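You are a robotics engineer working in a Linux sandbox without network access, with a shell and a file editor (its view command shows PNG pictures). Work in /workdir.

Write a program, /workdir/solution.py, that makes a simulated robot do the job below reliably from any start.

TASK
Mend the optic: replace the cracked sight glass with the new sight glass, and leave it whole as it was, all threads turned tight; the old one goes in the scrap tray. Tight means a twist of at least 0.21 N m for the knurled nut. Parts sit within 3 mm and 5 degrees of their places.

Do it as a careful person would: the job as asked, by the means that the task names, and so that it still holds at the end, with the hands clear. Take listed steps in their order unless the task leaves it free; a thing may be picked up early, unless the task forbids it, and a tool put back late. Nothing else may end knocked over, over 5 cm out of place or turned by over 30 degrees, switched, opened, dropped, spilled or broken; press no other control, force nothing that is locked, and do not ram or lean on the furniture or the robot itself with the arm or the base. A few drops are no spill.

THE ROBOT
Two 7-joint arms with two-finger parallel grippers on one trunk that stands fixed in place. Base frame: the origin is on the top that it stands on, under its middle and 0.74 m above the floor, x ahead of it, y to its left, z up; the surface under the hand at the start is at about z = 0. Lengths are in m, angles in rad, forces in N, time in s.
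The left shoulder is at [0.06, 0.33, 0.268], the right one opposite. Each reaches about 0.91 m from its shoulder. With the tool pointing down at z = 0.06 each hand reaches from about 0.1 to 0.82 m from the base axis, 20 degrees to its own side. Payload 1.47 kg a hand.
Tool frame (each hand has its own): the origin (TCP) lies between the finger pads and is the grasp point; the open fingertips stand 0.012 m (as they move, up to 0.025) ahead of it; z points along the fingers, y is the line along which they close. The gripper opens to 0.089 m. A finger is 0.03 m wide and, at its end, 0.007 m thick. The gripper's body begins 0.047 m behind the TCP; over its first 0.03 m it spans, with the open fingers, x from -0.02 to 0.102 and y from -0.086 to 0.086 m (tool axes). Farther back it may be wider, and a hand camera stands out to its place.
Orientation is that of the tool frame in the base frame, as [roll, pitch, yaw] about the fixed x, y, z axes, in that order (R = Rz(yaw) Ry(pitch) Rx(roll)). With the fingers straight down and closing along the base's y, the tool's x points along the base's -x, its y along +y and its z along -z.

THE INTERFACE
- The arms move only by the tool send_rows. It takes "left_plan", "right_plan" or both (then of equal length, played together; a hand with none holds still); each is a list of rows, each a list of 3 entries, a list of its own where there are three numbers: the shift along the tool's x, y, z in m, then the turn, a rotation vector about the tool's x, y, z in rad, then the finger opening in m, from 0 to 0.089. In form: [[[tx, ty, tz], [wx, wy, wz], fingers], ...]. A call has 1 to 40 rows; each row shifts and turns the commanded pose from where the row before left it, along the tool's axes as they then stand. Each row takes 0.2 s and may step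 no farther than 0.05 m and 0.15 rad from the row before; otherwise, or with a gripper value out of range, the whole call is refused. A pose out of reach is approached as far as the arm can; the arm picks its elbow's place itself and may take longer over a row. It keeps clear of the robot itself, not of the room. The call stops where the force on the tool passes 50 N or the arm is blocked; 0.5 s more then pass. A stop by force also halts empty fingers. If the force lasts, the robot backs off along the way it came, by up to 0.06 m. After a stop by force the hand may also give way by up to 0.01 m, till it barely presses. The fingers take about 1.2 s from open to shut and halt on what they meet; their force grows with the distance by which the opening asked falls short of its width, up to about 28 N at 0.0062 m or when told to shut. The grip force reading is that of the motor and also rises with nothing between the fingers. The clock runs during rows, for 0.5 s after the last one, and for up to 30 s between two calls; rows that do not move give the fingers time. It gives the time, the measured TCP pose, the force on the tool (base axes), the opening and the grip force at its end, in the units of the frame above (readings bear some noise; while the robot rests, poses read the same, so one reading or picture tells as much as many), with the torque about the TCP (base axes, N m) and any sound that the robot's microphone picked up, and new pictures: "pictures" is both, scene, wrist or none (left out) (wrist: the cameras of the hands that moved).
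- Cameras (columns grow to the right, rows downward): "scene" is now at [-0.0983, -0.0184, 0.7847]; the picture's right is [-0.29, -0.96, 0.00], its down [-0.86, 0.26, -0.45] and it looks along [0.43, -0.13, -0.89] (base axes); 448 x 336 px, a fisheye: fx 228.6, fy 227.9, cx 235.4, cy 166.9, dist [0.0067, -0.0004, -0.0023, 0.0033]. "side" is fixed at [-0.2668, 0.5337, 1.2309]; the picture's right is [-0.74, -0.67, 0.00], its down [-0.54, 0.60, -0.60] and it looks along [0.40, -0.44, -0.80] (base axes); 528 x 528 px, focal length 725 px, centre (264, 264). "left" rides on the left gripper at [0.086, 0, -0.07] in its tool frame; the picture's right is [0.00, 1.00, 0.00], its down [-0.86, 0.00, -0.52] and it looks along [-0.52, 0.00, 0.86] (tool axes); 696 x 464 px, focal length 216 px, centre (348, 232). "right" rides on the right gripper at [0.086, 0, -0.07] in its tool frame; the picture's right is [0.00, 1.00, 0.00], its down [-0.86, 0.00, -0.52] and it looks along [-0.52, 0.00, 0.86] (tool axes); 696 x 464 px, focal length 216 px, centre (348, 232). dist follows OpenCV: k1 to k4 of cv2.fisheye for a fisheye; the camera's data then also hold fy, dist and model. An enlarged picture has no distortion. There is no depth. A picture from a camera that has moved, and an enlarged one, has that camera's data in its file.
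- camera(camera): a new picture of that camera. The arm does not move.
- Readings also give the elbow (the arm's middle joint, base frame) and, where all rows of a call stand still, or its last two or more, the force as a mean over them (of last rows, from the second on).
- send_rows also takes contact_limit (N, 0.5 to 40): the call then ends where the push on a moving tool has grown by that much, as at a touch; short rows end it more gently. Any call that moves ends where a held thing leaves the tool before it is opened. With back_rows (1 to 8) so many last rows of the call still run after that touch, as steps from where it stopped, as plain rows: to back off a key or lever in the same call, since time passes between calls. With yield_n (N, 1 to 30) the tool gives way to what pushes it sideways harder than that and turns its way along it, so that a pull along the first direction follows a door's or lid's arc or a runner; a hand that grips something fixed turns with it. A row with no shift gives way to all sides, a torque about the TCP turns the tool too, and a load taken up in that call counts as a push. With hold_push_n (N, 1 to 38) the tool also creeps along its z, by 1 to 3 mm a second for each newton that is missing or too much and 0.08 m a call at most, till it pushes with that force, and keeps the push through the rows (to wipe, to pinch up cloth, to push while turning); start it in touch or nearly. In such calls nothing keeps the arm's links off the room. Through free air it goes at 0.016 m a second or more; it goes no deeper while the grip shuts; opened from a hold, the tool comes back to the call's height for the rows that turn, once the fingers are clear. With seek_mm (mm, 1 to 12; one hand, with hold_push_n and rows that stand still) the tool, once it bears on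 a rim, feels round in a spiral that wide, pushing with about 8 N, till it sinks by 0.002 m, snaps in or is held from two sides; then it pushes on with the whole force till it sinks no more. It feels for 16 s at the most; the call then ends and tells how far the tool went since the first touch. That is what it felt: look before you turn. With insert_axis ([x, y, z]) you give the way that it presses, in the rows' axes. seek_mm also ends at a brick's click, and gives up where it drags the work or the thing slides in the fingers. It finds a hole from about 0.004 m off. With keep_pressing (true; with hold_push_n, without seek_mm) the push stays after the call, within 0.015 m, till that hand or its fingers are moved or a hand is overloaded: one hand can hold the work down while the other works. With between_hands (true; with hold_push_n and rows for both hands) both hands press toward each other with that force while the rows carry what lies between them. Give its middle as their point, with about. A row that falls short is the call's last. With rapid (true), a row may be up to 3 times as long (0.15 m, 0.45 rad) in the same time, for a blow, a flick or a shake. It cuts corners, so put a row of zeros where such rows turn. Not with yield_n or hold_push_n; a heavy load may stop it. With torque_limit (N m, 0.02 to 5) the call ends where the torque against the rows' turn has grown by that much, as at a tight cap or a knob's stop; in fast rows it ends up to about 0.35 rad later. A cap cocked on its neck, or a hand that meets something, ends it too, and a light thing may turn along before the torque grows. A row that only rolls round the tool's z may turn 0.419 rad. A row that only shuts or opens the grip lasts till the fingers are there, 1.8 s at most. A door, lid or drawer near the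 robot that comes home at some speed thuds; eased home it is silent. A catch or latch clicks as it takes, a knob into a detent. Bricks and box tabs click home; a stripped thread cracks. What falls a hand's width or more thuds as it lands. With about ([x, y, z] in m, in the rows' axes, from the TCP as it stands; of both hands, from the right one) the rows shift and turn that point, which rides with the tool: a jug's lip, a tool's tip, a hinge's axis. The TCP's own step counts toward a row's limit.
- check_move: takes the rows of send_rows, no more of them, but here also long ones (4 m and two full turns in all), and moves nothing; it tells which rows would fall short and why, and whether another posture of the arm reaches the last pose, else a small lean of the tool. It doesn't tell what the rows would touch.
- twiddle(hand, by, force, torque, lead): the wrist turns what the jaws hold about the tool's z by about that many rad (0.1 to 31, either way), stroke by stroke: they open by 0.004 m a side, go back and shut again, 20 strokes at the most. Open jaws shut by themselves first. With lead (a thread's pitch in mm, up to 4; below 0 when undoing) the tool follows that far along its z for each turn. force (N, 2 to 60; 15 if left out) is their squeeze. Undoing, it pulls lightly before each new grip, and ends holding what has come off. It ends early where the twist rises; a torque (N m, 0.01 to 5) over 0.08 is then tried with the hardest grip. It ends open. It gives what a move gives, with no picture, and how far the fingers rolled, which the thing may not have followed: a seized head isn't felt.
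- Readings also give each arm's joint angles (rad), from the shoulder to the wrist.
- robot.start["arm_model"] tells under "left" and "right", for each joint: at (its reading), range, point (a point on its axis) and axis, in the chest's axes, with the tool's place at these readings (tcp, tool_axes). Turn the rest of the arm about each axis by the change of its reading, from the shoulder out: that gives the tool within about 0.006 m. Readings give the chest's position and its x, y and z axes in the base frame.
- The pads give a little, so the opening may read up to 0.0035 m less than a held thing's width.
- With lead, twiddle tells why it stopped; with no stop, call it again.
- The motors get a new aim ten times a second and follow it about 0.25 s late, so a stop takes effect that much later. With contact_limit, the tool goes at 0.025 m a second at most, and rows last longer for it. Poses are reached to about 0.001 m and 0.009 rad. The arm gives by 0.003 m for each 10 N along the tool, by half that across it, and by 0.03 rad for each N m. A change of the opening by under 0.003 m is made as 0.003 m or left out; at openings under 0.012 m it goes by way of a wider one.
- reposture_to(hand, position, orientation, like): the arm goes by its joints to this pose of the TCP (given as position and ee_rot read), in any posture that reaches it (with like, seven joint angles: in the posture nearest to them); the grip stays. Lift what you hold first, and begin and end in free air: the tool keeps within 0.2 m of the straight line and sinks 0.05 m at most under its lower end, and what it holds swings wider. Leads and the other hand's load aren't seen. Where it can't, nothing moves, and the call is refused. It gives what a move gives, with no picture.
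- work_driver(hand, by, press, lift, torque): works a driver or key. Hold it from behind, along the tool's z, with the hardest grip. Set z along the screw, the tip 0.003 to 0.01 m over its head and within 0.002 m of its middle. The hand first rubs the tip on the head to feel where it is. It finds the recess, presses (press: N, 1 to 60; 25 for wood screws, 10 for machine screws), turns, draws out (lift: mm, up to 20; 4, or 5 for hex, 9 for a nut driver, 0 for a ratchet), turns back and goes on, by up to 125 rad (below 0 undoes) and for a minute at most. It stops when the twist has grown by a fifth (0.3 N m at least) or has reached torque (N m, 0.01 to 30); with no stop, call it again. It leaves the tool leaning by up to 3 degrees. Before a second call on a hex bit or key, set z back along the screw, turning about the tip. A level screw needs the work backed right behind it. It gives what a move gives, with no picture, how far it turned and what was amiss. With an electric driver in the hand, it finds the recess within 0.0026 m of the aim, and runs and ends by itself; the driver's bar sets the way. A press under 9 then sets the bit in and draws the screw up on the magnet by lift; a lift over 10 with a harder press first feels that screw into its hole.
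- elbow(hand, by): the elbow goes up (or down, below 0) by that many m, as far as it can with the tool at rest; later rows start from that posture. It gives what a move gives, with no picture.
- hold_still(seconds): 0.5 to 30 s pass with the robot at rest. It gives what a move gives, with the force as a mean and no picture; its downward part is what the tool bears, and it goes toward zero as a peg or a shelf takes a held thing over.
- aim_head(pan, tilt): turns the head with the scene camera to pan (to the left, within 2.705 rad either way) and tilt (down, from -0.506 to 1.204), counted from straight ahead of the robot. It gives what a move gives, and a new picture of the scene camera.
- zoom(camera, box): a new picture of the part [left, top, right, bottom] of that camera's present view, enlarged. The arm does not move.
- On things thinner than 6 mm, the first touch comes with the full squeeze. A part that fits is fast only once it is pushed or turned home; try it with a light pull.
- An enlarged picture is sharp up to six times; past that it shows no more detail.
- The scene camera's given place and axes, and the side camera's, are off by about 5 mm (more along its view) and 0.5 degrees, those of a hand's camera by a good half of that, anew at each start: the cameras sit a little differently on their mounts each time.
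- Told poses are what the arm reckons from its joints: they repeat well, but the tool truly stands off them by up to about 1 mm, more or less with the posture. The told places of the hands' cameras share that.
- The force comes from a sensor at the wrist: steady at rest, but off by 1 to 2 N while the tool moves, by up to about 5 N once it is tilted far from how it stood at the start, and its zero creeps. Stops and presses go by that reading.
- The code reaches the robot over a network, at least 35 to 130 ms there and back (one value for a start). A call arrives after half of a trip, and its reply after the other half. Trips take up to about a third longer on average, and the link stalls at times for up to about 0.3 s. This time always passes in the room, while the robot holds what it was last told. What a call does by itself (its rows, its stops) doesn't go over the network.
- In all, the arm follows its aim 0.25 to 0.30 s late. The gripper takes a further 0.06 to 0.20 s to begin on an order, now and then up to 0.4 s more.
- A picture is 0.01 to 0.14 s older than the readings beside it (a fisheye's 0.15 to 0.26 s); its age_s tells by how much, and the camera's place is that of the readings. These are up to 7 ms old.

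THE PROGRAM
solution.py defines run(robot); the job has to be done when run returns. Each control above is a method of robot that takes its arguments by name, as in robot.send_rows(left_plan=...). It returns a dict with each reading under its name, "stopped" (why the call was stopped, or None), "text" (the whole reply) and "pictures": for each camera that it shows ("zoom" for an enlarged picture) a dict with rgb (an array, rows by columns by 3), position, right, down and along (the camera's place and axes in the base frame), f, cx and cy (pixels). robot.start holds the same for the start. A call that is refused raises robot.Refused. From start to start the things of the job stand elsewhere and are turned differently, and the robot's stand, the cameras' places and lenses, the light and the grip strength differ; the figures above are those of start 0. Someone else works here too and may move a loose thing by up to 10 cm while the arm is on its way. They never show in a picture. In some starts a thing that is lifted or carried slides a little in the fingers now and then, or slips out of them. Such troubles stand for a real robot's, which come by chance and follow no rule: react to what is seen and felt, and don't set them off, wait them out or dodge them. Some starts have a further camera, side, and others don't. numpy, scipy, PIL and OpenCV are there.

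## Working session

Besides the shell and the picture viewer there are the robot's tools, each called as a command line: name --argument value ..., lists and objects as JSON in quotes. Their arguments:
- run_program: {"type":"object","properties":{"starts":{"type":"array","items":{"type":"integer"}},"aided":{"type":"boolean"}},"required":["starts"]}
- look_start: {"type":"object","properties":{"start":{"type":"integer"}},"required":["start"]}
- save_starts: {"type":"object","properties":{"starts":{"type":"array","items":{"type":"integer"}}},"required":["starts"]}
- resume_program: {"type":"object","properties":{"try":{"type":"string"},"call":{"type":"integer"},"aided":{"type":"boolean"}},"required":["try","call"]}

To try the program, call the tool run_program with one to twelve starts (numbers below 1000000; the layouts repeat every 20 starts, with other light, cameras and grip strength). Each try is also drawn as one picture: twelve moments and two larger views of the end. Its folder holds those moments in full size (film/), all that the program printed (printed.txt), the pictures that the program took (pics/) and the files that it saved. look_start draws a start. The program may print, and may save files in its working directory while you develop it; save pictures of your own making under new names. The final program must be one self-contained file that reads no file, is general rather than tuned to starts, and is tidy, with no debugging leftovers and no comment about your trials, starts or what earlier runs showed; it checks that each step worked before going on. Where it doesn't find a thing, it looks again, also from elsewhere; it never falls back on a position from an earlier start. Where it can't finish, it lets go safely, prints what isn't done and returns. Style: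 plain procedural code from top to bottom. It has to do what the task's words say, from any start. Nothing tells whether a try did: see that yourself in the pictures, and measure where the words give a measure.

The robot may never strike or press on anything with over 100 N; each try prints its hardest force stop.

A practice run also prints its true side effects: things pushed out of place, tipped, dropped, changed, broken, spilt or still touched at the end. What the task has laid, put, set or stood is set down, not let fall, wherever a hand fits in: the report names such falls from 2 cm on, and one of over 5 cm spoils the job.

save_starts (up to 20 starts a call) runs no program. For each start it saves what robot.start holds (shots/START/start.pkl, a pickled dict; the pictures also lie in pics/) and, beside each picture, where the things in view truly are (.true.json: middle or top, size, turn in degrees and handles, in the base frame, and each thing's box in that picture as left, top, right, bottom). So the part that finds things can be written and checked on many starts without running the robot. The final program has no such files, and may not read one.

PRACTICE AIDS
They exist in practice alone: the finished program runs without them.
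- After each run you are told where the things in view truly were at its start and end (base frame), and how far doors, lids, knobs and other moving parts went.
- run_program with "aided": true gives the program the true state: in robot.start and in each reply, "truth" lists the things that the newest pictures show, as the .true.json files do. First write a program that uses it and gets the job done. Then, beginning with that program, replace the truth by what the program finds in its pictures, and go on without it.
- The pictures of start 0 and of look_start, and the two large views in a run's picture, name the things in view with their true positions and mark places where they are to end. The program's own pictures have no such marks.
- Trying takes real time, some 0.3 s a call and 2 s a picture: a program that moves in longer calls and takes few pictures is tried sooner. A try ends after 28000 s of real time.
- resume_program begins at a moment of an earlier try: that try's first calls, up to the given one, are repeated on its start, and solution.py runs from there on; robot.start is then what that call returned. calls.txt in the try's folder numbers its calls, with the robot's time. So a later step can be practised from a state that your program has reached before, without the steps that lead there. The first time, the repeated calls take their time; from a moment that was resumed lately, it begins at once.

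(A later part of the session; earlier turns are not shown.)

View /workdir/v/a.png

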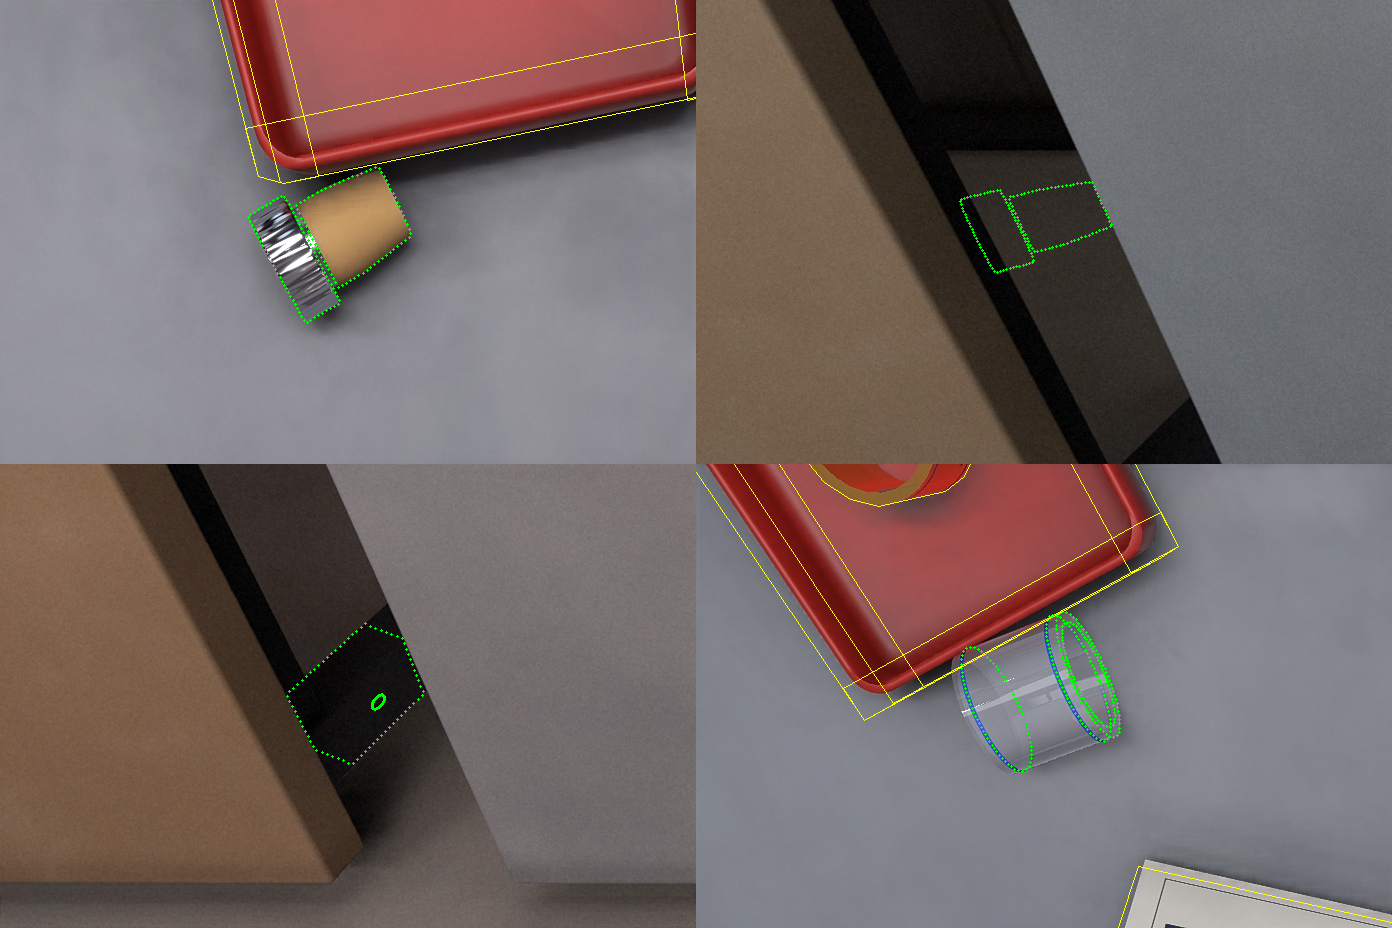

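```bash
cd /workdir && ls && cat DROPS; wc -l prog.py && sed -n 1,420p prog.py
```

```text
DROPS
__pycache__
dev.py
dims.py
ed.py
grid.py
lg.sh
lm.sh
mont.py
off.py
pics
prog.py
prog_v1.py
prog_v2.py
prog_v3a.py
runs
shots
sol_dev.py
solution.py
start0
sup.py
t1.py
t2.py
t3.py
t4.py
t5.py
t6.py
t7.py
t8.py
t_col.py
t_id.py
t_id2.py
t_id3.py
t_merit.py
t_room.py
t_undo.py
v
vis.py
wrap.py
{"of":[0,1,2,3,4,5,6,7],"n":3,"call":[0,3]}
1141 prog.py
"""Replaces the optic's cracked sight glass, with the left arm and its hand camera.

Poses are 4 x 4 matrices in the base frame. A part's origin is the middle of its underside.
"""
from types import SimpleNamespace

import cv2
import numpy as np
from scipy.optimize import least_squares
from scipy.spatial import ConvexHull
from scipy.spatial.transform import Rotation


class Mishap(Exception):
    """A step did not work out."""


S = SimpleNamespace()  # the robot and all that is known so far; filled in by run()


# ---------------------------------------------------------------- geometry

def rot(vector):
    return Rotation.from_rotvec(vector).as_matrix()


def rotvec(axes):
    return Rotation.from_matrix(axes).as_rotvec()


def pose(position=(0, 0, 0), axes=np.eye(3)):
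    return np.vstack([np.column_stack([axes, position]), [0, 0, 0, 1]])


def upright(position, yaw=0.0):
    return pose(position, rot([0, 0, yaw]))


def hand_down(position, yaw=0.0, lean=0.0):
    """The tool with its fingers down; at yaw 0 the camera is on the robot's side, and a lean raises it."""
    return pose(position, rot([0, 0, yaw]) @ FLIP @ rot([0, lean, 0]))


def at_height(frame, z):
    return pose([*frame[:2, 3], z], frame[:3, :3])


def raised(frame, by):
    return at_height(frame, frame[2, 3] + by)


def apply(frame, points):
    return points @ frame[:3, :3].T + frame[:3, 3]


def heading(axes):
    """The turn about the vertical, counted within the span that the wrist allows."""
    _, _, z, w = Rotation.from_matrix(axes).as_quat()
    return (2 * np.arctan2(z, w) + 1.3) % (2 * np.pi) - 1.3


def lean_of(tool):
    """How far the tool leans about the line along which its fingers close."""
    return np.arcsin(tool[2, 0])


def endwise(grip):
    """Whether the fingers have a part by its two ends, as they may a lying one."""
    return abs(grip[1, 2]) > 0.7


def righting_lean(grip):
    """The lean of the tool at which a part, so gripped, is upright; there is none for an endwise grip."""
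    return 0.0 if endwise(grip) else np.arctan2(grip[0, 2], -grip[2, 2])


def between(start, goal, step, turn):
    """Tool poses from start to goal, at most step m and turn rad apart."""
    yaws = [heading(frame[:3, :3] @ FLIP) for frame in (start, goal)]
    leans = [rotvec(frame[:3, :3] @ FLIP @ rot([0, 0, -yaw])) for frame, yaw in zip((start, goal), yaws)]
    shift = goal[:3, 3] - start[:3, 3]
    angle = abs(yaws[1] - yaws[0]) + np.linalg.norm(leans[1] - leans[0])
    count = int(max(np.linalg.norm(shift) / step, angle / turn)) + 1
    return [pose(start[:3, 3] + t * shift,
                 rot((1 - t) * leans[0] + t * leans[1]) @ rot([0, 0, (1 - t) * yaws[0] + t * yaws[1]]) @ FLIP)
            for t in np.linspace(0, 1, count + 1)]


def ring(radius, z, count=48):
    angles = np.arange(count) * 2 * np.pi / count
    return np.stack([radius * np.cos(angles), radius * np.sin(angles), np.full(count, z)], 1)


def drum(radius, low, high, count=16):
    return np.vstack([ring(radius, low, count), ring(radius, high, count)])


def box(xs, ys, zs):
    return np.array([[x, y, z] for x in xs for y in ys for z in zs], float)


def block(*spans):
    """Points that fill a box."""
    return box(*(np.linspace(low, high, int((high - low) / 0.015) + 2) for low, high in spans))


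# ---------------------------------------------------------------- the things and the hand

def mark(points, colour, kind, contrast, side=(0, 0, 0), least=-1.0):
    """An outline on a part; it shows where the way to the camera has at least that share of the side."""
    return SimpleNamespace(points=points, colour=colour, kind=kind, contrast=contrast, side=side, least=least)


# width: across the fingers; squeeze: by how much they are told to shut beyond it; grip: the TCP's height over
# the underside; seat: the underside's height on the optic; entry: its height just before it engages;
# tilts: those at which it can lie; proof: the share of its marks that a picture has to show.
UP = np.array([0.0, 0.0, 1.0])
GLASS = SimpleNamespace(
    width=0.0414, height=0.038, squeeze=0.012, grip=0.036, seat=0.076, entry=0.092, tilts=(0, 1.57), proof=0.36,
    shape=drum(0.0207, 0, 0.038),
    marks=[mark(ring(0.0207, 0.0341), "blue", "line", 0.012),
           mark(ring(0.0207, 0.0036), "blue", "line", 0.012),
           mark(ring(0.0206, 0.038), "light", "any", 0.008, UP, -0.2),
           mark(ring(0.0172, 0.038), "light", "any", 0.008, UP, 0.2),
           mark(ring(0.0206, 0), "light", "any", 0.008, -UP, -0.2),
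           mark(ring(0.0172, 0), "light", "any", 0.008, -UP, 0.2)])
NUT = SimpleNamespace(
    width=0.030, height=0.040, squeeze=0.012, grip=0.027, seat=0.141, entry=0.156, tilts=(0, 1.68, 3.14), proof=0.55,
    shape=np.vstack([drum(0.015, 0, 0.012), ring(0.0095, 0.040, 16)]),
    marks=[mark(np.vstack([ring(0.00945, 0.040), drum(0.0114, 0.0137, 0.0232, 48)]), "tan", "edge", 0.05, UP, -0.6),
           mark(ring(0.00615, 0.040), "light", "any", 0.03, UP, 0.2),
           mark(ring(0.0095, 0.040), "light", "any", 0.02, UP, 0.2),
           mark(drum(0.015, 0, 0.012, 48), "light", "any", 0.02, -UP, -0.4),
           mark(ring(0.003, 0), "dark", "edge", 0.03, -UP, 0.2)])
HEAD = SimpleNamespace(
    width=0.042, height=0.018, squeeze=0.012, grip=0.0265, seat=0.123, entry=0.156, tilts=(0, -1.57, 1.57), proof=0.45,
    shape=box((-0.021, 0.021), (-0.021, 0.021), (0, 0.018)),
    marks=[mark(box((-0.0208, 0.0208), (-0.0208, 0.0208), (0.0003, 0.0178)), "dark", "edge", 0.04),
           mark(box([-0.021], (-0.0142, 0.0142), (0.0024, 0.0148)), "light", "edge", 0.06, (-1, 0, 0), 0.2),
           mark(ring(0.0033, 0.018), "light", "any", 0.02, UP, 0.3),
           mark(ring(0.0033, 0), "light", "any", 0.02, -UP, 0.3)])
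SEAL = SimpleNamespace(
    width=0.049, height=0.014, squeeze=0.004, grip=0.0255, seat=0.109, entry=0.152, tilts=(0, 1.57, 3.14), proof=0.45,
    shape=drum(0.0245, 0, 0.014),
    marks=[mark(drum(0.0245, 0.0002, 0.014, 48), "orange", "edge", 0.06),
           mark(ring(0.0245, 0.014), "light", "any", 0.02, UP, 0.1),
           mark(ring(0.0033, 0.014), "dark", "edge", 0.03, UP, 0.3),
           mark(ring(0.0245, 0), "light", "any", 0.02, -UP, 0.1),
           mark(ring(0.0208, 0), "light", "any", 0.02, -UP, 0.1),
           mark(ring(0.0033, 0.005), "dark", "edge", 0.03, -UP, 0.4)])
PARTS = {"nut": NUT, "head": HEAD, "seal": SEAL, "old glass": GLASS, "new glass": GLASS}
LABEL_SIDE = box([-0.021], np.linspace(-0.017, 0.017, 60), np.linspace(0.001, 0.016, 26))
ROD_TOP = 0.152
THREAD_LENGTH = 0.006
PITCH = 0.001
FULL_TWIST = 0.42  # N m, twice what counts as tight
LEAST_TWIST = 0.25  # N m; from here the hand turns on only so far, since the fingers may slip before the full twist
STROKE = (-0.7, 2.9)  # the span of the hand's yaw on the nut; a wider one swings the elbow too far
TRAY_FLOOR = 0.004

SOLIDS = {  # convex pieces that the hand keeps clear of
    "optic": [box((-0.06, 0.06), (-0.062, 0.062), (0, 0.01)), box((-0.01, 0.01), (-0.048, 0.048), (0, 0.04)),
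              box((0, 0.058), (-0.018, 0.018), (0, 0.072)), drum(0.026, 0, 0.09), drum(0.004, 0, ROD_TOP)],
    "leaflet": [np.vstack([box((0, 0.2), (-0.212, 0.212), [0]), box([0.135], (-0.212, 0.212), [0.267])])],
    "tray": [box((-0.067, 0.067), (-0.057, 0.057), (0, TRAY_FLOOR)),
             *(box((side * 0.056, side * 0.067), (-0.057, 0.057), (0, 0.031)) for side in (-1, 1)),
             *(box((-0.067, 0.067), (side * 0.046, side * 0.057), (0, 0.031)) for side in (-1, 1))],
    "obstacle": [drum(0.03, 0, 0.04)],
    "robot": [drum(0.08, 0, 0.25) + (0.06, 0.33, 0), drum(0.08, 0, 0.25) + (0.06, -0.33, 0),
              box((-0.1, 0.04), (-0.06, 0.06), (0, 0.1))],
    **{name: [part.shape] for name, part in PARTS.items()},
}

FLIP = np.diag([-1.0, 1.0, -1.0])
SHOULDER = np.array([0.06, 0.33])
HAND = np.vstack([block((-0.035, 0.035), (-0.055, 0.055), (-0.15, -0.047)), drum(0.06, -0.24, -0.17),
                  block((-0.057, -0.035), (-0.04, 0.04), (-0.118, -0.08)),
                  block((0.035, 0.113), (-0.018, 0.018), (-0.1, -0.065))])
FINGER = np.vstack([block((-0.016, 0.016), (0, 0.009), (0.005, 0.02)), block((-0.016, 0.016), (0, 0.015), (-0.02, 0)),
                    block((-0.016, 0.016), (0, 0.046), (-0.085, -0.022))])
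PLAY = 0.014  # by how much the fingers open wider than a part
RIGHT_STATIONS = [([0.15, -0.75, 0.45], -2.3, [-1.25, 0, 0, 1.7, 0, 1.5, -2.1]),  # its way to the back, out of the way
                  ([-0.26, -0.62, 0.45], -3.35, [-2.3, 0, 0, 1.7, 0, 1.5, -2.1])]
LEFT_STATION = ([0.33, 0.15, 0.42], 0.0, [0.7, -0.5, -0.1, 1.95, 0, 1.65, -2.5])
YAWS = np.arange(-2, 12) * np.pi / 8
LEANS = (0, 0.3, -0.3, 0.55, -0.55)
LEAN_SPAN = (-0.6, 1.05)  # leaning farther, the hand would meet the table
LOOKOUTS = [(0.27, 0.10), (0.29, -0.15), (0.30, 0.28), (0.38, 0.05), (0.24, -0.02)]
LOOKOUT_HEIGHT = 0.40
CELL = 0.001
TABLE = np.stack(np.meshgrid(np.arange(0.02, 0.62, CELL), np.arange(-0.45, 0.6, CELL), indexing="ij"), -1)


def hand_points(width):
    """The gripper and what it holds, in the tool frame."""
    finger = FINGER + (0, width / 2, 0)
    held = [apply(S.grip, PARTS[S.held].shape)] if S.held else []
    return np.vstack([HAND, finger, finger * (1, -1, 1), *held])


def solids(skip=()):
    return [apply(frame, solid) for name, frame in S.where.items()
            if name not in skip and name != S.held for solid in SOLIDS[name]]


def forearm(tool):
    """Points along the middle of the wrist and the forearm, which rises from there toward the shoulder."""
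    home = np.r_[SHOULDER - tool[:2, 3], 0]
    aside = home - (home @ tool[:3, 2]) * tool[:3, 2]
    wrist = tool[:3, 3] - 0.247 * tool[:3, 2] + 0.076 * aside / np.linalg.norm(aside)
    way = np.r_[SHOULDER - wrist[:2], 0]
    return wrist + np.outer(np.linspace(0, 0.2, 9), way / np.linalg.norm(way) + UP / 2)


def clearances(tools, widths, skip=()):
    """The gap between the hand or forearm and the things round them, for each of these tool poses."""
    def gap(points, hulls):
        return min((points @ hull[:, :3].T + hull[:, 3]).max(1).min() for hull in hulls)

    near, far = ([ConvexHull(solid).equations for solid in solids(names)] for names in (skip, ["robot"]))
    return np.array([min(gap(apply(tool, hand_points(width)), near), gap(forearm(tool), far) - 0.07)
                     for tool, width in zip(tools, np.broadcast_to(widths, len(tools)))])


# ---------------------------------------------------------------- pictures

def camera_of(pic):
    return pose(pic["position"], np.array([pic["right"], pic["down"], pic["along"]]).T)


def project(pic, points, lens=None):
    """Pixels of base-frame points; lens is the shift and turn by which the camera sits off its told pose."""
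    lens = S.lens if lens is None else lens
    camera = camera_of(pic) @ pose(lens[:3], rot(lens[3:]))
    rays = (points - camera[:3, 3]) @ camera[:3, :3]
    return rays[..., :2] / np.maximum(rays[..., 2:], 1e-3) * pic["f"] + (pic["cx"] - 0.5, pic["cy"] - 0.5)


def channel(pic, colour):
    """How light, dark, tan, orange, red or blue each pixel is, against the grey of the table."""
    if colour not in pic:
        r, g, b = cv2.split(cv2.GaussianBlur((pic["rgb"] / S.white).astype(np.float32), (0, 0), 1.0))
        total = r + g + b + 40
        rg, gb, light = (r - g) / total, (g - b) / total, np.log(total) / 6
        pic.update(light=light, dark=-light, tan=gb + np.minimum(rg, 0.3 - 1.5 * rg) / 2,
                   orange=np.minimum(rg, 4 * gb), red=rg - 2 * np.abs(gb), blue=(b - (r + g) / 2) / total)
    return pic[colour]


def note_camera(pic):
    """Averages where the camera rides on the tool, and takes the tool's pose from it, as that is steadier."""
    S.mounts.append(np.linalg.inv(tool_of(S.reading)) @ camera_of(pic))
    mean = np.mean(S.mounts, 0)
    S.mount = pose(mean[:3, 3], rot(rotvec(mean[:3, :3])))
    S.tool = camera_of(pic) @ np.linalg.inv(S.mount)
    return pic


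def zoom(*corners):
    return note_camera(S.robot.zoom(camera="left", box=[float(v) for v in corners])["pictures"]["zoom"])


def overview():
    return note_camera(S.robot.camera(camera="left")["pictures"]["left"])


def close_up(point, radius):
    """An enlarged picture of what lies within radius of a point."""
    full = S.robot.start["pictures"]["left"]
    size = np.array(full["rgb"].shape[1::-1])
    ray = apply(np.linalg.inv(S.tool @ S.mount), point)
    depth = max(ray[2], 0.05)
    half = np.clip(full["f"] * radius / depth, size[1] / 12, size[1] / 2) * size / size[1]
    middle = np.clip(ray[:2] / depth * full["f"] + (full["cx"], full["cy"]), half, size - half)
    return zoom(*(middle - half), *(middle + half))


def tiles():
    """Enlarged pictures of the table ahead of the fingers."""
    return [zoom(left, top, left + 232, top + 155) for top in (0, 115) for left in (136, 328)]


# ---------------------------------------------------------------- rough search, on maps of the table

def on_plane(pic, image, z):
    """An image laid out over TABLE, as if all it shows lay at height z."""
    pixels = project(pic, np.dstack([TABLE, np.full(TABLE.shape[:2], z)])).astype(np.float32)
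    return cv2.remap(image.astype(np.float32), pixels, None, cv2.INTER_LINEAR)


def open_view(pic, skip, over=0.0):
    """The pixels that neither the fingers cover, nor known things that stand higher than over."""
    mask = np.ones(pic["rgb"].shape[:2], np.uint8)
    mask[max(0, int(pic["cy"] + 0.16 * pic["f"])):] = 0
    for solid in solids(skip):
        if solid[:, 2].max() > over:
            pixels = np.clip(project(pic, solid), -20000, 20000).astype(np.int32)
            cv2.fillConvexPoly(mask, cv2.convexHull(pixels), 0)
    return cv2.erode(mask, np.ones((5, 5)))


def view_for(pic, name):
    """Where a loose part may show: also on the tray's floor and, unless it has blue marks, on the optic's plate."""
    return open_view(pic, [name], 0.006 if PARTS[name] is GLASS else 0.012)


def patches(pic, mask, colour, levels, z, size):
    """For each place, how much of the colour there is round it, within about that size."""
    image = channel(pic, colour)
    if colour == "dark":
        image = image - np.median(image)
    return cv2.GaussianBlur(on_plane(pic, np.interp(image, levels, (0, 1)) * mask, z), (0, 0), 0.35 * size / CELL)


def circles(pic, mask, colour, level, z, radii):
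    """For each place, how well the edges round it run along circles of these radii."""
    gx, gy = np.gradient(cv2.GaussianBlur(on_plane(pic, channel(pic, colour), z), (0, 0), 0.7))
    weight = (cv2.erode(on_plane(pic, mask, z), np.ones((5, 5))) > 0.99) / (gx * gx + gy * gy + level ** 2)
    x, y = np.mgrid[-25:26, -25:26] * CELL + 1e-9
    band = sum(np.exp(-0.5 * ((np.hypot(x, y) - radius) / CELL) ** 2) for radius in radii)
    band /= band.sum() * (x * x + y * y)
    return (cv2.filter2D((gx * gx - gy * gy) * weight, -1, band * (x * x - y * y))
            + cv2.filter2D(2 * gx * gy * weight, -1, band * 2 * x * y))


def likeness(pic, name, fallen):
    """For each place on the table, how much it looks as if the part were there."""
    mask = view_for(pic, name)
    if name == "nut":
        return patches(pic, mask, "tan", (0, 0.1), 0.02, 0.022)
    if name == "head":
        return np.subtract(*(patches(pic, mask, "dark", (0, 0.15), 0.012, size) for size in (0.046, 0.15)))
    if name == "seal":
        return patches(pic, mask, "orange", (0.1, 0.2), 0.010, 0.04)
    chart = (circles(pic, mask, "light", 0.003, 0.038, (0.017, 0.0205))
             + sum(circles(pic, mask, "blue", 0.004, height, [0.0205]) for height in (0.004, 0.034)))
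    return np.maximum(chart, 4 * patches(pic, mask, "blue", (0, 0.08), 0.03, 0.05)) if fallen else chart


def peaks(chart, least, count=3):
    """The best places of a chart, best first."""
    places = []
    while len(places) < count and chart.max() > least:
        places.append(TABLE[np.unravel_index(chart.argmax(), chart.shape)])
        chart = chart * (np.linalg.norm(TABLE - places[-1], axis=2) > 0.025)
    return places


def spot_leaflet(pic):
    """The leaflet's front edge is the longest step from the table up to something lighter."""
    light = on_plane(pic, channel(pic, "light"), 0)
    seen = on_plane(pic, open_view(pic, S.where), 0) > 0.99
    step = np.clip(np.roll(light, -5, 0) - np.roll(light, 5, 0), 0, 0.03) / 0.03 * np.roll(seen, 5, 0)
    best = (0.5, None)
    for yaw in np.radians(np.arange(-30, 30.1, 1.0)):
        line = np.zeros((421, 421), np.float32)
        end = 210 * np.array([np.cos(yaw), -np.sin(yaw)])
        cv2.line(line, *(tuple(int(v) for v in np.rint(210 + sign * end)) for sign in (-1, 1)), 1.0, 5)
        chart = cv2.filter2D(step.astype(np.float32), -1, line / line.sum(), borderType=cv2.BORDER_CONSTANT)
        if chart.max() > best[0]:
            best = (chart.max(), upright([*peaks(chart, 0, 1)[0], 0], yaw))
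    return best[1]


def spot_tray(pic):
    """The tray is the red patch of its size."""
    red = on_plane(pic, channel(pic, "red") * open_view(pic, ["tray", *PARTS]), 0.02) > 0.07
    for outline in cv2.findContours(red.astype(np.uint8), cv2.RETR_EXTERNAL, cv2.CHAIN_APPROX_SIMPLE)[0]:
        (column, row), (first, second), angle = cv2.minAreaRect(outline)
        if 0.095 < min(first, second) * CELL and 0.12 < max(first, second) * CELL < 0.175:
            yaw = np.radians(90 - angle if first > second else -angle)
            return upright([*TABLE[int(row), int(column)], 0], yaw)
    return None


# ---------------------------------------------------------------- exact poses, from outlines

def trace(pixels, count=72):
    """Even samples along the hull of some pixels: as weights of those pixels, with outward normals."""
    hull = cv2.convexHull(pixels.astype(np.float32), returnPoints=False)[:, 0]
    after = np.roll(hull, -1)
    sides = pixels[after] - pixels[hull]
    lengths = np.linalg.norm(sides, axis=1) + 1e-9
    ends = np.cumsum(lengths)
    at = (np.arange(count) + 0.5) / count * ends[-1]
    side = np.searchsorted(ends, at)
    rest = (ends[side] - at) / lengths[side]
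    mix = np.zeros((count, len(pixels)))
    mix[np.arange(count), hull[side]] = rest
    mix[np.arange(count), after[side]] += 1 - rest
    return mix, sides[side, ::-1] * (1, -1) / lengths[side, None]


def strength(pic, mark, pixels, normals):
    """How strongly a mark's edge or line shows at these pixels; 1 is plain to see."""
    def sample(offset):
        at = (pixels + offset * normals).astype(np.float32)
        return cv2.remap(channel(pic, mark.colour), at, None, cv2.INTER_LINEAR, borderValue=np.nan)

    value = sample(0) - np.maximum(sample(-5), sample(5)) if mark.kind == "line" else sample(-1.5) - sample(1.5)
    return np.nan_to_num(np.abs(value) if mark.kind == "any" else value) / mark.contrast


def shows(pic, mark, frame):
    way = apply(np.linalg.inv(frame), np.array(pic["position"])) - mark.points.mean(0)
    return way @ mark.side > mark.least * np.linalg.norm(way)


def best_shift(pic, outlines, reach):
    """The shift in pixels, up to reach, at which all outlines together match the picture best."""
    steps = np.arange(-(reach // 2), reach // 2 + 1) * 2
    shifts = box(steps, steps, [0])[:, :2]
    score = sum(np.tanh(strength(pic, mark, pixels + shifts[:, None], normals) / 2).mean(1)
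                for mark, _, pixels, normals in outlines)
    return shifts[score.argmax()]


def nearest_edges(pic, mark, pixels, normals, reach):
    """The nearest strong edge along each normal, and how far it can be trusted."""
    offsets = np.linspace(-reach, reach, 4 * reach + 1)
```

```bash
cd /workdir && sed -n 420,800p prog.py
```

```text
    offsets = np.linspace(-reach, reach, 4 * reach + 1)
    value = strength(pic, mark, pixels[:, None] + offsets[:, None] * normals[:, None], normals[:, None])
    best = np.argmax((value * np.exp(-0.5 * (offsets / reach) ** 2))[:, 1:-1], 1) + 1
    before, peak, after = (value[np.arange(len(best)), best + d] for d in (-1, 0, 1))
    shift = offsets[best] + 0.25 * np.clip((before - after) / np.minimum(before - 2 * peak + after, -1e-9), -1, 1)
    return pixels + shift[:, None] * normals, np.clip(peak - 0.3, 0, 1)


def fit(pics, name, start, spread, slack, axes=np.eye(3), lens_spread=(0,) * 6):
    """Fits a part's marks to pictures, from a start that is off by up to slack.

    spread tells how far the part may shift and turn along the axes. Gives the part's pose, its merit
    (above 0 if the pictures bear out enough of the marks in view) and the camera's correction.
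    """
    spread = np.r_[spread, lens_spread]
    free = spread > 0
    middle = middle_of(name, start)
    marks = [mark for mark in PARTS[name].marks if shows(pics[0], mark, start)]

    def unpack(x):
        change = np.zeros(12)
        change[free] = x * spread[free]
        turn = rot(axes @ change[3:6])
        return pose(middle + axes @ change[:3] - turn @ middle, turn) @ start, S.lens + change[6:]

    def outlines_in(pic, frame, lens):
        for mark in marks:
            mix, normals = trace(project(pic, apply(frame, mark.points), lens))
            yield mark, mix @ mark.points, project(pic, apply(frame, mix @ mark.points), lens), normals

    def misses(x):
        frame, lens = unpack(x)
        return np.array([np.sum((project(pic, apply(frame, points), lens) - edges) * normals, 1)
                         for pic, points, normals, edges, _ in matches])

    def cost(x):
        scaled = misses(x) / max(0.7, reach / 5)
        soft = scaled if reach == 10 else np.sign(scaled) * np.sqrt(np.log1p(scaled ** 2))
        return np.r_[(trust * soft).ravel(), x]

    x = np.zeros(free.sum())
    for reach in (10, 8, 5, 3, 3):
        matches = []
        for pic in pics:
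            outlines, shift = list(outlines_in(pic, *unpack(x))), 0
            if reach == 10:
                scale = pic["f"] / np.linalg.norm(middle - pic["position"])
                shift = best_shift(pic, outlines, min(160, int(slack * scale)))
            matches += [(pic, points, normals, *nearest_edges(pic, mark, pixels + shift, normals, reach))
                        for mark, points, pixels, normals in outlines]
        trust = np.array([match[4] for match in matches])
        x = least_squares(cost, x, max_nfev=12).x
    support = np.mean((np.abs(misses(x)) < 2) & (trust > 0.4), 1).reshape(len(pics), -1).mean(0)
    sizes = [np.linalg.norm(np.ptp(mark.points, axis=0)) for mark in marks]
    frame, lens = unpack(x)
    return frame, (support - PARTS[name].proof) @ sizes, lens


# ---------------------------------------------------------------- moving

def tool_of(reply):
    return pose(reply["left_position"], Rotation.from_euler("xyz", reply["left_ee_rot"]).as_matrix())


def take_reading(reply):
    S.reading, S.tool = reply, tool_of(reply)


def rows_along(tools):
    steps = [np.linalg.inv(a) @ b for a, b in zip(tools, tools[1:])]
    return [[step[:3, 3].tolist(), rotvec(step[:3, :3]).tolist(), S.opening] for step in steps]


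def release():
    """Notes that the held part has left the fingers, and gives its name."""
    name, S.held = S.held, None
    S.where[name] = S.tool @ S.grip
    return name


def play(rows, **limits):
    """Plays rows and tells whether they were stopped."""
    for first in range(0, len(rows), 40):
        take_reading(S.robot.send_rows(left_plan=rows[first:first + 40], **limits))
        narrow = S.reading["left_gripper_width"] < max(S.opening + 0.001, S.span - 0.006)
        if S.held and (narrow or "left the tool" in str(S.reading["stopped"])):
            raise Mishap(f"the {release()} slipped out of the fingers")
        if S.reading["stopped"]:
            return True
    return False


def still(count=1):
    return [[[0, 0, 0], [0, 0, 0], S.opening]] * count


def set_fingers(opening):
    S.opening = float(opening)
    play(still())


def move(*goals):
    """Moves through free air, straight from goal to goal."""
    tools = [S.tool]
    for goal in goals:
        tools += between(tools[-1], goal, 0.035, 0.14)[1:]
    play(rows_along(tools) + still())
    if np.linalg.norm(S.tool[:3, 3] - goals[-1][:3, 3]) > 0.006:
        raise Mishap("the arm did not get where it was sent")


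def feel(by, limit, step=0.004):
    """Goes straight up or down and tells whether it met something."""
    return play(rows_along(between(S.tool, raised(S.tool, by), step, 0.14)), contact_limit=limit)


def route(goal):
    """Up, across at the lowest clear height, and down; nothing if there is no clear way."""
    for height in np.arange(max(S.tool[2, 3], goal[2, 3]), 0.5, 0.015):
        corners = [at_height(S.tool, height), at_height(goal, height)]
        if clearances(between(*corners, 0.02, 0.2), max(S.opening, 0.04)).min() > 0.012:
            return corners + [goal]
    return []


def raise_elbow():
    """Lifts the elbow if it has sagged to one side, so that the forearm stays high over the table."""
    reach, elbow = S.tool[:2, 3] - SHOULDER, S.reading["left_elbow"][:2] - SHOULDER
    if abs(reach[0] * elbow[1] - reach[1] * elbow[0]) > 0.08 * np.linalg.norm(reach):
        take_reading(S.robot.elbow(hand="left", by=0.3))


def travel(goal):
    corners = route(goal)
    if not corners:
        raise Mishap("there is no clear way")
    for corner in corners:
        if not np.allclose(S.tool[:3, 3], corner[:3, 3], atol=0.002) or not np.allclose(S.tool, corner, atol=0.01):
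            move(corner)
        raise_elbow()


def reachable(goal):
    tools = [S.tool]
    for corner in route(goal):
        tools += between(tools[-1], corner, 0.2, 1.0)[1:]
    return len(tools) > 1 and "every row is in reach" in S.robot.check_move(left_plan=rows_along(tools))["text"]


def best_of(tools, widths, skip, costs):
    """Of several tool poses, one in reach that leaves the hand room; rather a cheap one, easy on the wrist."""
    gaps = clearances(tools, widths, skip)
    strain = [0.001 * abs(heading(tool[:3, :3] @ FLIP)) - 0.02 * tool[:2, 2] @ (tool[:2, 3] - SHOULDER)
              for tool in tools]
    for k in np.argsort((costs + strain - np.minimum(gaps, 0.015)).round(4), kind="stable"):
        if gaps[k] > 0.002 and reachable(tools[k]):
            return tools[k]
    raise Mishap("the hand has no room there")


def take_station(hand, position, yaw, like):
    """Lifts an empty hand high over the table, then takes its arm to a set posture."""
    axes = Rotation.from_euler("xyz", S.reading[hand + "_ee_rot"]).as_matrix()
    rise = max(0.0, 0.43 - S.reading[hand + "_position"][2])
    S.robot.send_rows(**{hand + "_plan": [[(axes[2] * rise / 10).tolist(), [0, 0, 0], S.opening]] * 10})
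    angles = Rotation.from_matrix(hand_down(position, yaw)[:3, :3]).as_euler("xyz").tolist()
    take_reading(S.robot.reposture_to(hand=hand, position=position, orientation=angles, like=like))


# ---------------------------------------------------------------- finding things

def middle_of(name, frame):
    return apply(frame, np.array([0, 0, PARTS[name].height / 2]))


def on_optic(name):
    offset = S.where[name][:3, 3] - S.where["optic"][:3, 3]
    return np.linalg.norm(offset[:2]) < 0.01 and offset[2] > 0.05


def in_tray(name):
    place = apply(np.linalg.inv(S.where["tray"]), middle_of(name, S.where[name]))
    return np.all(np.abs(place) < (0.05, 0.04, 0.035))


def stands(frame):
    return frame[2, 2] > 0.985


def settle(pic, name, guess, askew=False):
    """Fits a part near a guess; one that all but stands upright, or on the table, is taken to do so."""
    if askew or not stands(guess):
        guess, merit, _ = fit([pic], name, guess, (0.005, 0.005, 0.002, 0.1, 0.1, 0.3), 0.012)
        if not stands(guess):
            return guess, merit
    aloft = guess[2, 3] > 0.003
    guess = upright(guess[:3, 3] * (1, 1, aloft), heading(guess[:3, :3]))
    return fit([pic], name, guess, (0.005, 0.005, 0.005 * aloft, 0, 0, 0.1 * (name == "head")), 0.012)[:2]


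def resting(name, place, axes):
    """A part, so turned, with its middle over a place and its lowest point on it."""
    foot = np.r_[middle_of(name, pose(axes=axes))[:2], (PARTS[name].shape @ axes[2]).min()]
    return pose(place - foot, axes)


def identify(name, place, tilts):
    """The pose of a part that rests near a place at about one of these tilts, or None."""
    pic = close_up(place + UP * PARTS[name].height / 2, 0.05)
    if place[2] == 0:
        pic["rgb"] = np.where(view_for(pic, name)[..., None], pic["rgb"], np.nan)
    guesses = [resting(name, place, rot([0, 0, yaw]) @ rot([0, tilt, 0])) for tilt in tilts
               for yaw in np.arange(24 if name == "head" else 48 if 1 < tilt < 2 else 1) * np.pi / 24]
    frame, merit = max((settle(pic, name, guess, len(tilts) > 1) for guess in guesses), key=lambda result: result[1])
    return frame if merit > 0 else None


def label_in(pic, frame):
    """The shades on the head's label side, scaled so that a product of two tells how alike they are."""
    pixels = project(pic, apply(frame, LABEL_SIDE)).astype(np.float32)
    shades = cv2.remap(channel(pic, "light"), pixels[None], None, cv2.INTER_LINEAR)[0]
    return (shades - shades.mean()) / (np.linalg.norm(shades - shades.mean()) + 1e-9)


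def read_label():
    """Looks at the head from side to side till its label tells which way round it is."""
    frame = S.where["head"]
    twins = [frame @ pose(UP * HEAD.height * flip, rot(UP * quarter * np.pi / 2) @ rot([flip * np.pi, 0, 0]))
             for flip in (0, 1) for quarter in range(4)]
    for yaw in YAWS[::4] + 0.3:
        view = grasp("head", yaw, 0)
        view = at_height(view @ pose((0.04, 0, 0)), 0.2)
        if clearances([view], S.opening)[0] > 0.01 and reachable(view):
            travel(view)
            pic = close_up(middle_of("head", frame), 0.04)
            seen = [settle(pic, "head", twin)[0] for twin in twins if shows(pic, HEAD.marks[1], twin)]
            matches = [label_in(pic, twin) @ S.label for twin in seen]
            if max(matches, default=0) > 0.5:
                S.where["head"] = seen[np.argmax(matches)]
                return


def search(name, near, tilts, first=0):
    """Looks for a part on the table, from one lookout after another; first counts from the nearest."""
    nearness = np.exp(-np.sum((TABLE - near) ** 2, 2) / 0.5)
    for lookout in np.roll(sorted(LOOKOUTS, key=lambda lookout: np.linalg.norm(lookout - near)), -first, 0):
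        travel(hand_down([*lookout, LOOKOUT_HEIGHT]))
        chart = np.max([likeness(pic, name, len(tilts) > 1) for pic in tiles()], 0)
        for place in peaks(chart * nearness, 0.2):
            frame = identify(name, np.r_[place, 0], tilts)
            if frame is not None:
                return frame
    raise Mishap(f"the {name} is nowhere to be seen")


def find(name, first):
    """Finds a part that is not where it was thought to be: on the rod, or else on the table, however it lies."""
    play(rows_along(between(S.tool, hand_down(LEFT_STATION[0]), 0.035, 0.14)))
    take_station("left", *LEFT_STATION)
    frame = None
    if on_optic(name):
        travel(hand_down([*S.where["optic"][:2, 3], 0.22]))
        frame = identify(name, S.where["optic"][:3, 3] + UP * (PARTS[name].seat + 0.004), [0])
    S.where[name] = frame if frame is not None else search(name, S.where[name][:2, 3], PARTS[name].tilts, first)
    if name == "head" and S.label is not None:
        read_label()


def spot_optic(pic):
    """The optic is the cork over a blue plate."""
    mask = open_view(pic, [])
    chart = patches(pic, mask, "blue", (0, 0.1), 0.008, 0.1) * patches(pic, mask, "tan", (0, 0.1), 0.168, 0.025)
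    for place in peaks(chart, 0.15):
        guess = upright([*place, NUT.seat])
        if fit([close_up(middle_of("nut", guess), 0.045)], "nut", guess, (0.005,) * 3 + (0,) * 3, 0.02)[1] > 0:
            return upright([*place, 0])
    return None


def survey():
    """Finds the leaflet, the tray and, roughly, the optic."""
    for lookout in LOOKOUTS:
        move(at_height(S.tool, LOOKOUT_HEIGHT), hand_down([*lookout, LOOKOUT_HEIGHT]))
        raise_elbow()
        pic = overview()
        if S.white is None:
            S.white = np.median(pic["rgb"][40:240, 100:-100].reshape(-1, 3), 0) / 128
        for name, spot in (("leaflet", spot_leaflet), ("tray", spot_tray), ("optic", spot_optic)):
            frame = spot(pic) if name not in S.where else None
            if frame is not None:
                S.where[name] = frame
        if {"leaflet", "tray", "optic"} <= set(S.where):
            return
    raise Mishap("the optic, the tray or the leaflet is nowhere to be seen")


def calibrate():
    """Looks at the cork from several sides; that gives the optic's axis and how the camera truly sits."""
    nut = at_height(S.where["optic"], NUT.seat)
    pics = []
    for offset, height, yaw in (((0.03, 0.04), 0.28, 0), ((-0.02, -0.04), 0.28, 0), ((0, 0), 0.28, 1.5),
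                                ((0, 0), 0.28, 3), ((0, 0), 0.175, 3), ((0, 0), 0.175, 1.5), ((0, 0), 0.175, 0)):
        move(hand_down([*(nut[:2, 3] + offset), height], yaw))
        raise_elbow()
        pics.append(close_up(middle_of("nut", nut), 0.04))
    for slack in (0.018, 0.012, 0.006):
        nut, merit, S.lens = fit(pics, "nut", nut, (0.005, 0.005, 0, 0, 0, 0), slack,
                                 lens_spread=(0.004,) * 3 + (0.006,) * 3)
    if merit < 0:
        raise Mishap("the views of the cork do not agree")
    S.where["optic"] = at_height(nut, 0)
    for name in ("nut", "head", "seal", "old glass"):
        S.where[name] = at_height(nut, PARTS[name].seat)


# ---------------------------------------------------------------- taking and placing parts

def span(name, tool):
    """A part's size between the fingers."""
    return PARTS[name].height if endwise(np.linalg.inv(tool) @ S.where[name]) else PARTS[name].width


def finger_reach(tool, way):
    """How far from a surface that faces this way the TCP stays when the fingertips just clear it."""
    return 0.015 * abs(tool[:3, 0] @ way) - 0.025 * tool[:3, 2] @ way + 0.002


def grasp(name, yaw, lean):
    """The tool round a part. On a fallen one, the fingers also clear the side that it is to be set down on."""
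    frame, part = S.where[name], PARTS[name]
    lying = abs(frame[2, 2]) < 0.9
    if lying or name == "head":
        x, y = frame[:2, 2 if lying else 0]
        yaw += (np.arctan2(y, x) - yaw + np.pi / 4) % (np.pi / 2) - np.pi / 4
    tool, points = hand_down(middle_of(name, frame), yaw, lean), apply(frame, part.shape)
    way = hand_down((0, 0, 0), yaw)[:3, 0]
    if frame[2, 2] >= 0.9 or endwise(np.linalg.inv(tool) @ frame):
        tool[:3, 3] -= 0.01 * np.sin(lean) * way
    else:
        way *= np.sign(way @ frame[:3, 2]) if lying else 1
        tool[:3, 3] += ((points @ way).min() + finger_reach(tool, way) - tool[:3, 3] @ way) * way
    return at_height(tool, max(0, points[:, 2].min()) + finger_reach(tool, UP) + part.grip - 0.027)


def grasp_cost(name, tool):
    """Low for an upright tool, with the camera on the head's label side, that can turn a fallen part upright."""
    grip = np.linalg.inv(tool) @ S.where[name]
    short = abs(righting_lean(grip) - np.clip(righting_lean(grip), *LEAN_SPAN))
    return 0.07 * abs(lean_of(tool)) + 0.14 * short + 0.2 * endwise(grip) + 0.003 * grip[0, 0] * (name == "head")


def best_grasp(name):
    square = name == "head" or abs(S.where[name][2, 2]) < 0.9
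    tools = [grasp(name, yaw, lean) for lean in ([0] if on_optic(name) else LEANS)
             for yaw in (YAWS[::4] + 0.3 if square else YAWS)]
    return best_of(tools, [span(name, tool) + PLAY for tool in tools], PARTS if on_optic(name) else [name],
                   np.array([grasp_cost(name, tool) for tool in tools]))


def centred_on(name):
    """The grasp nearest to how the tool stands now."""
    return grasp(name, heading(S.tool[:3, :3] @ FLIP), min(LEANS, key=lambda lean: abs(lean - lean_of(S.tool))))


def look_again(name):
    pic = close_up(middle_of(name, S.where[name]), 0.045)
    frame, merit = settle(pic, name, S.where[name])
    if merit < 0:
        raise Mishap(f"the {name} is not where it was")
    S.where[name] = frame
    return pic


def reach_for(name):
    """Brings the open fingers round a part, once two looks agree on where it is; gives the last picture."""
    tool = best_grasp(name)
    S.span = span(name, tool)
    set_fingers(S.span + PLAY)
    hover = max(tool[2, 3] + 0.05, ROD_TOP + 0.035 if on_optic(name) else 0)
    travel(at_height(tool, hover))
    look_again(name)
```

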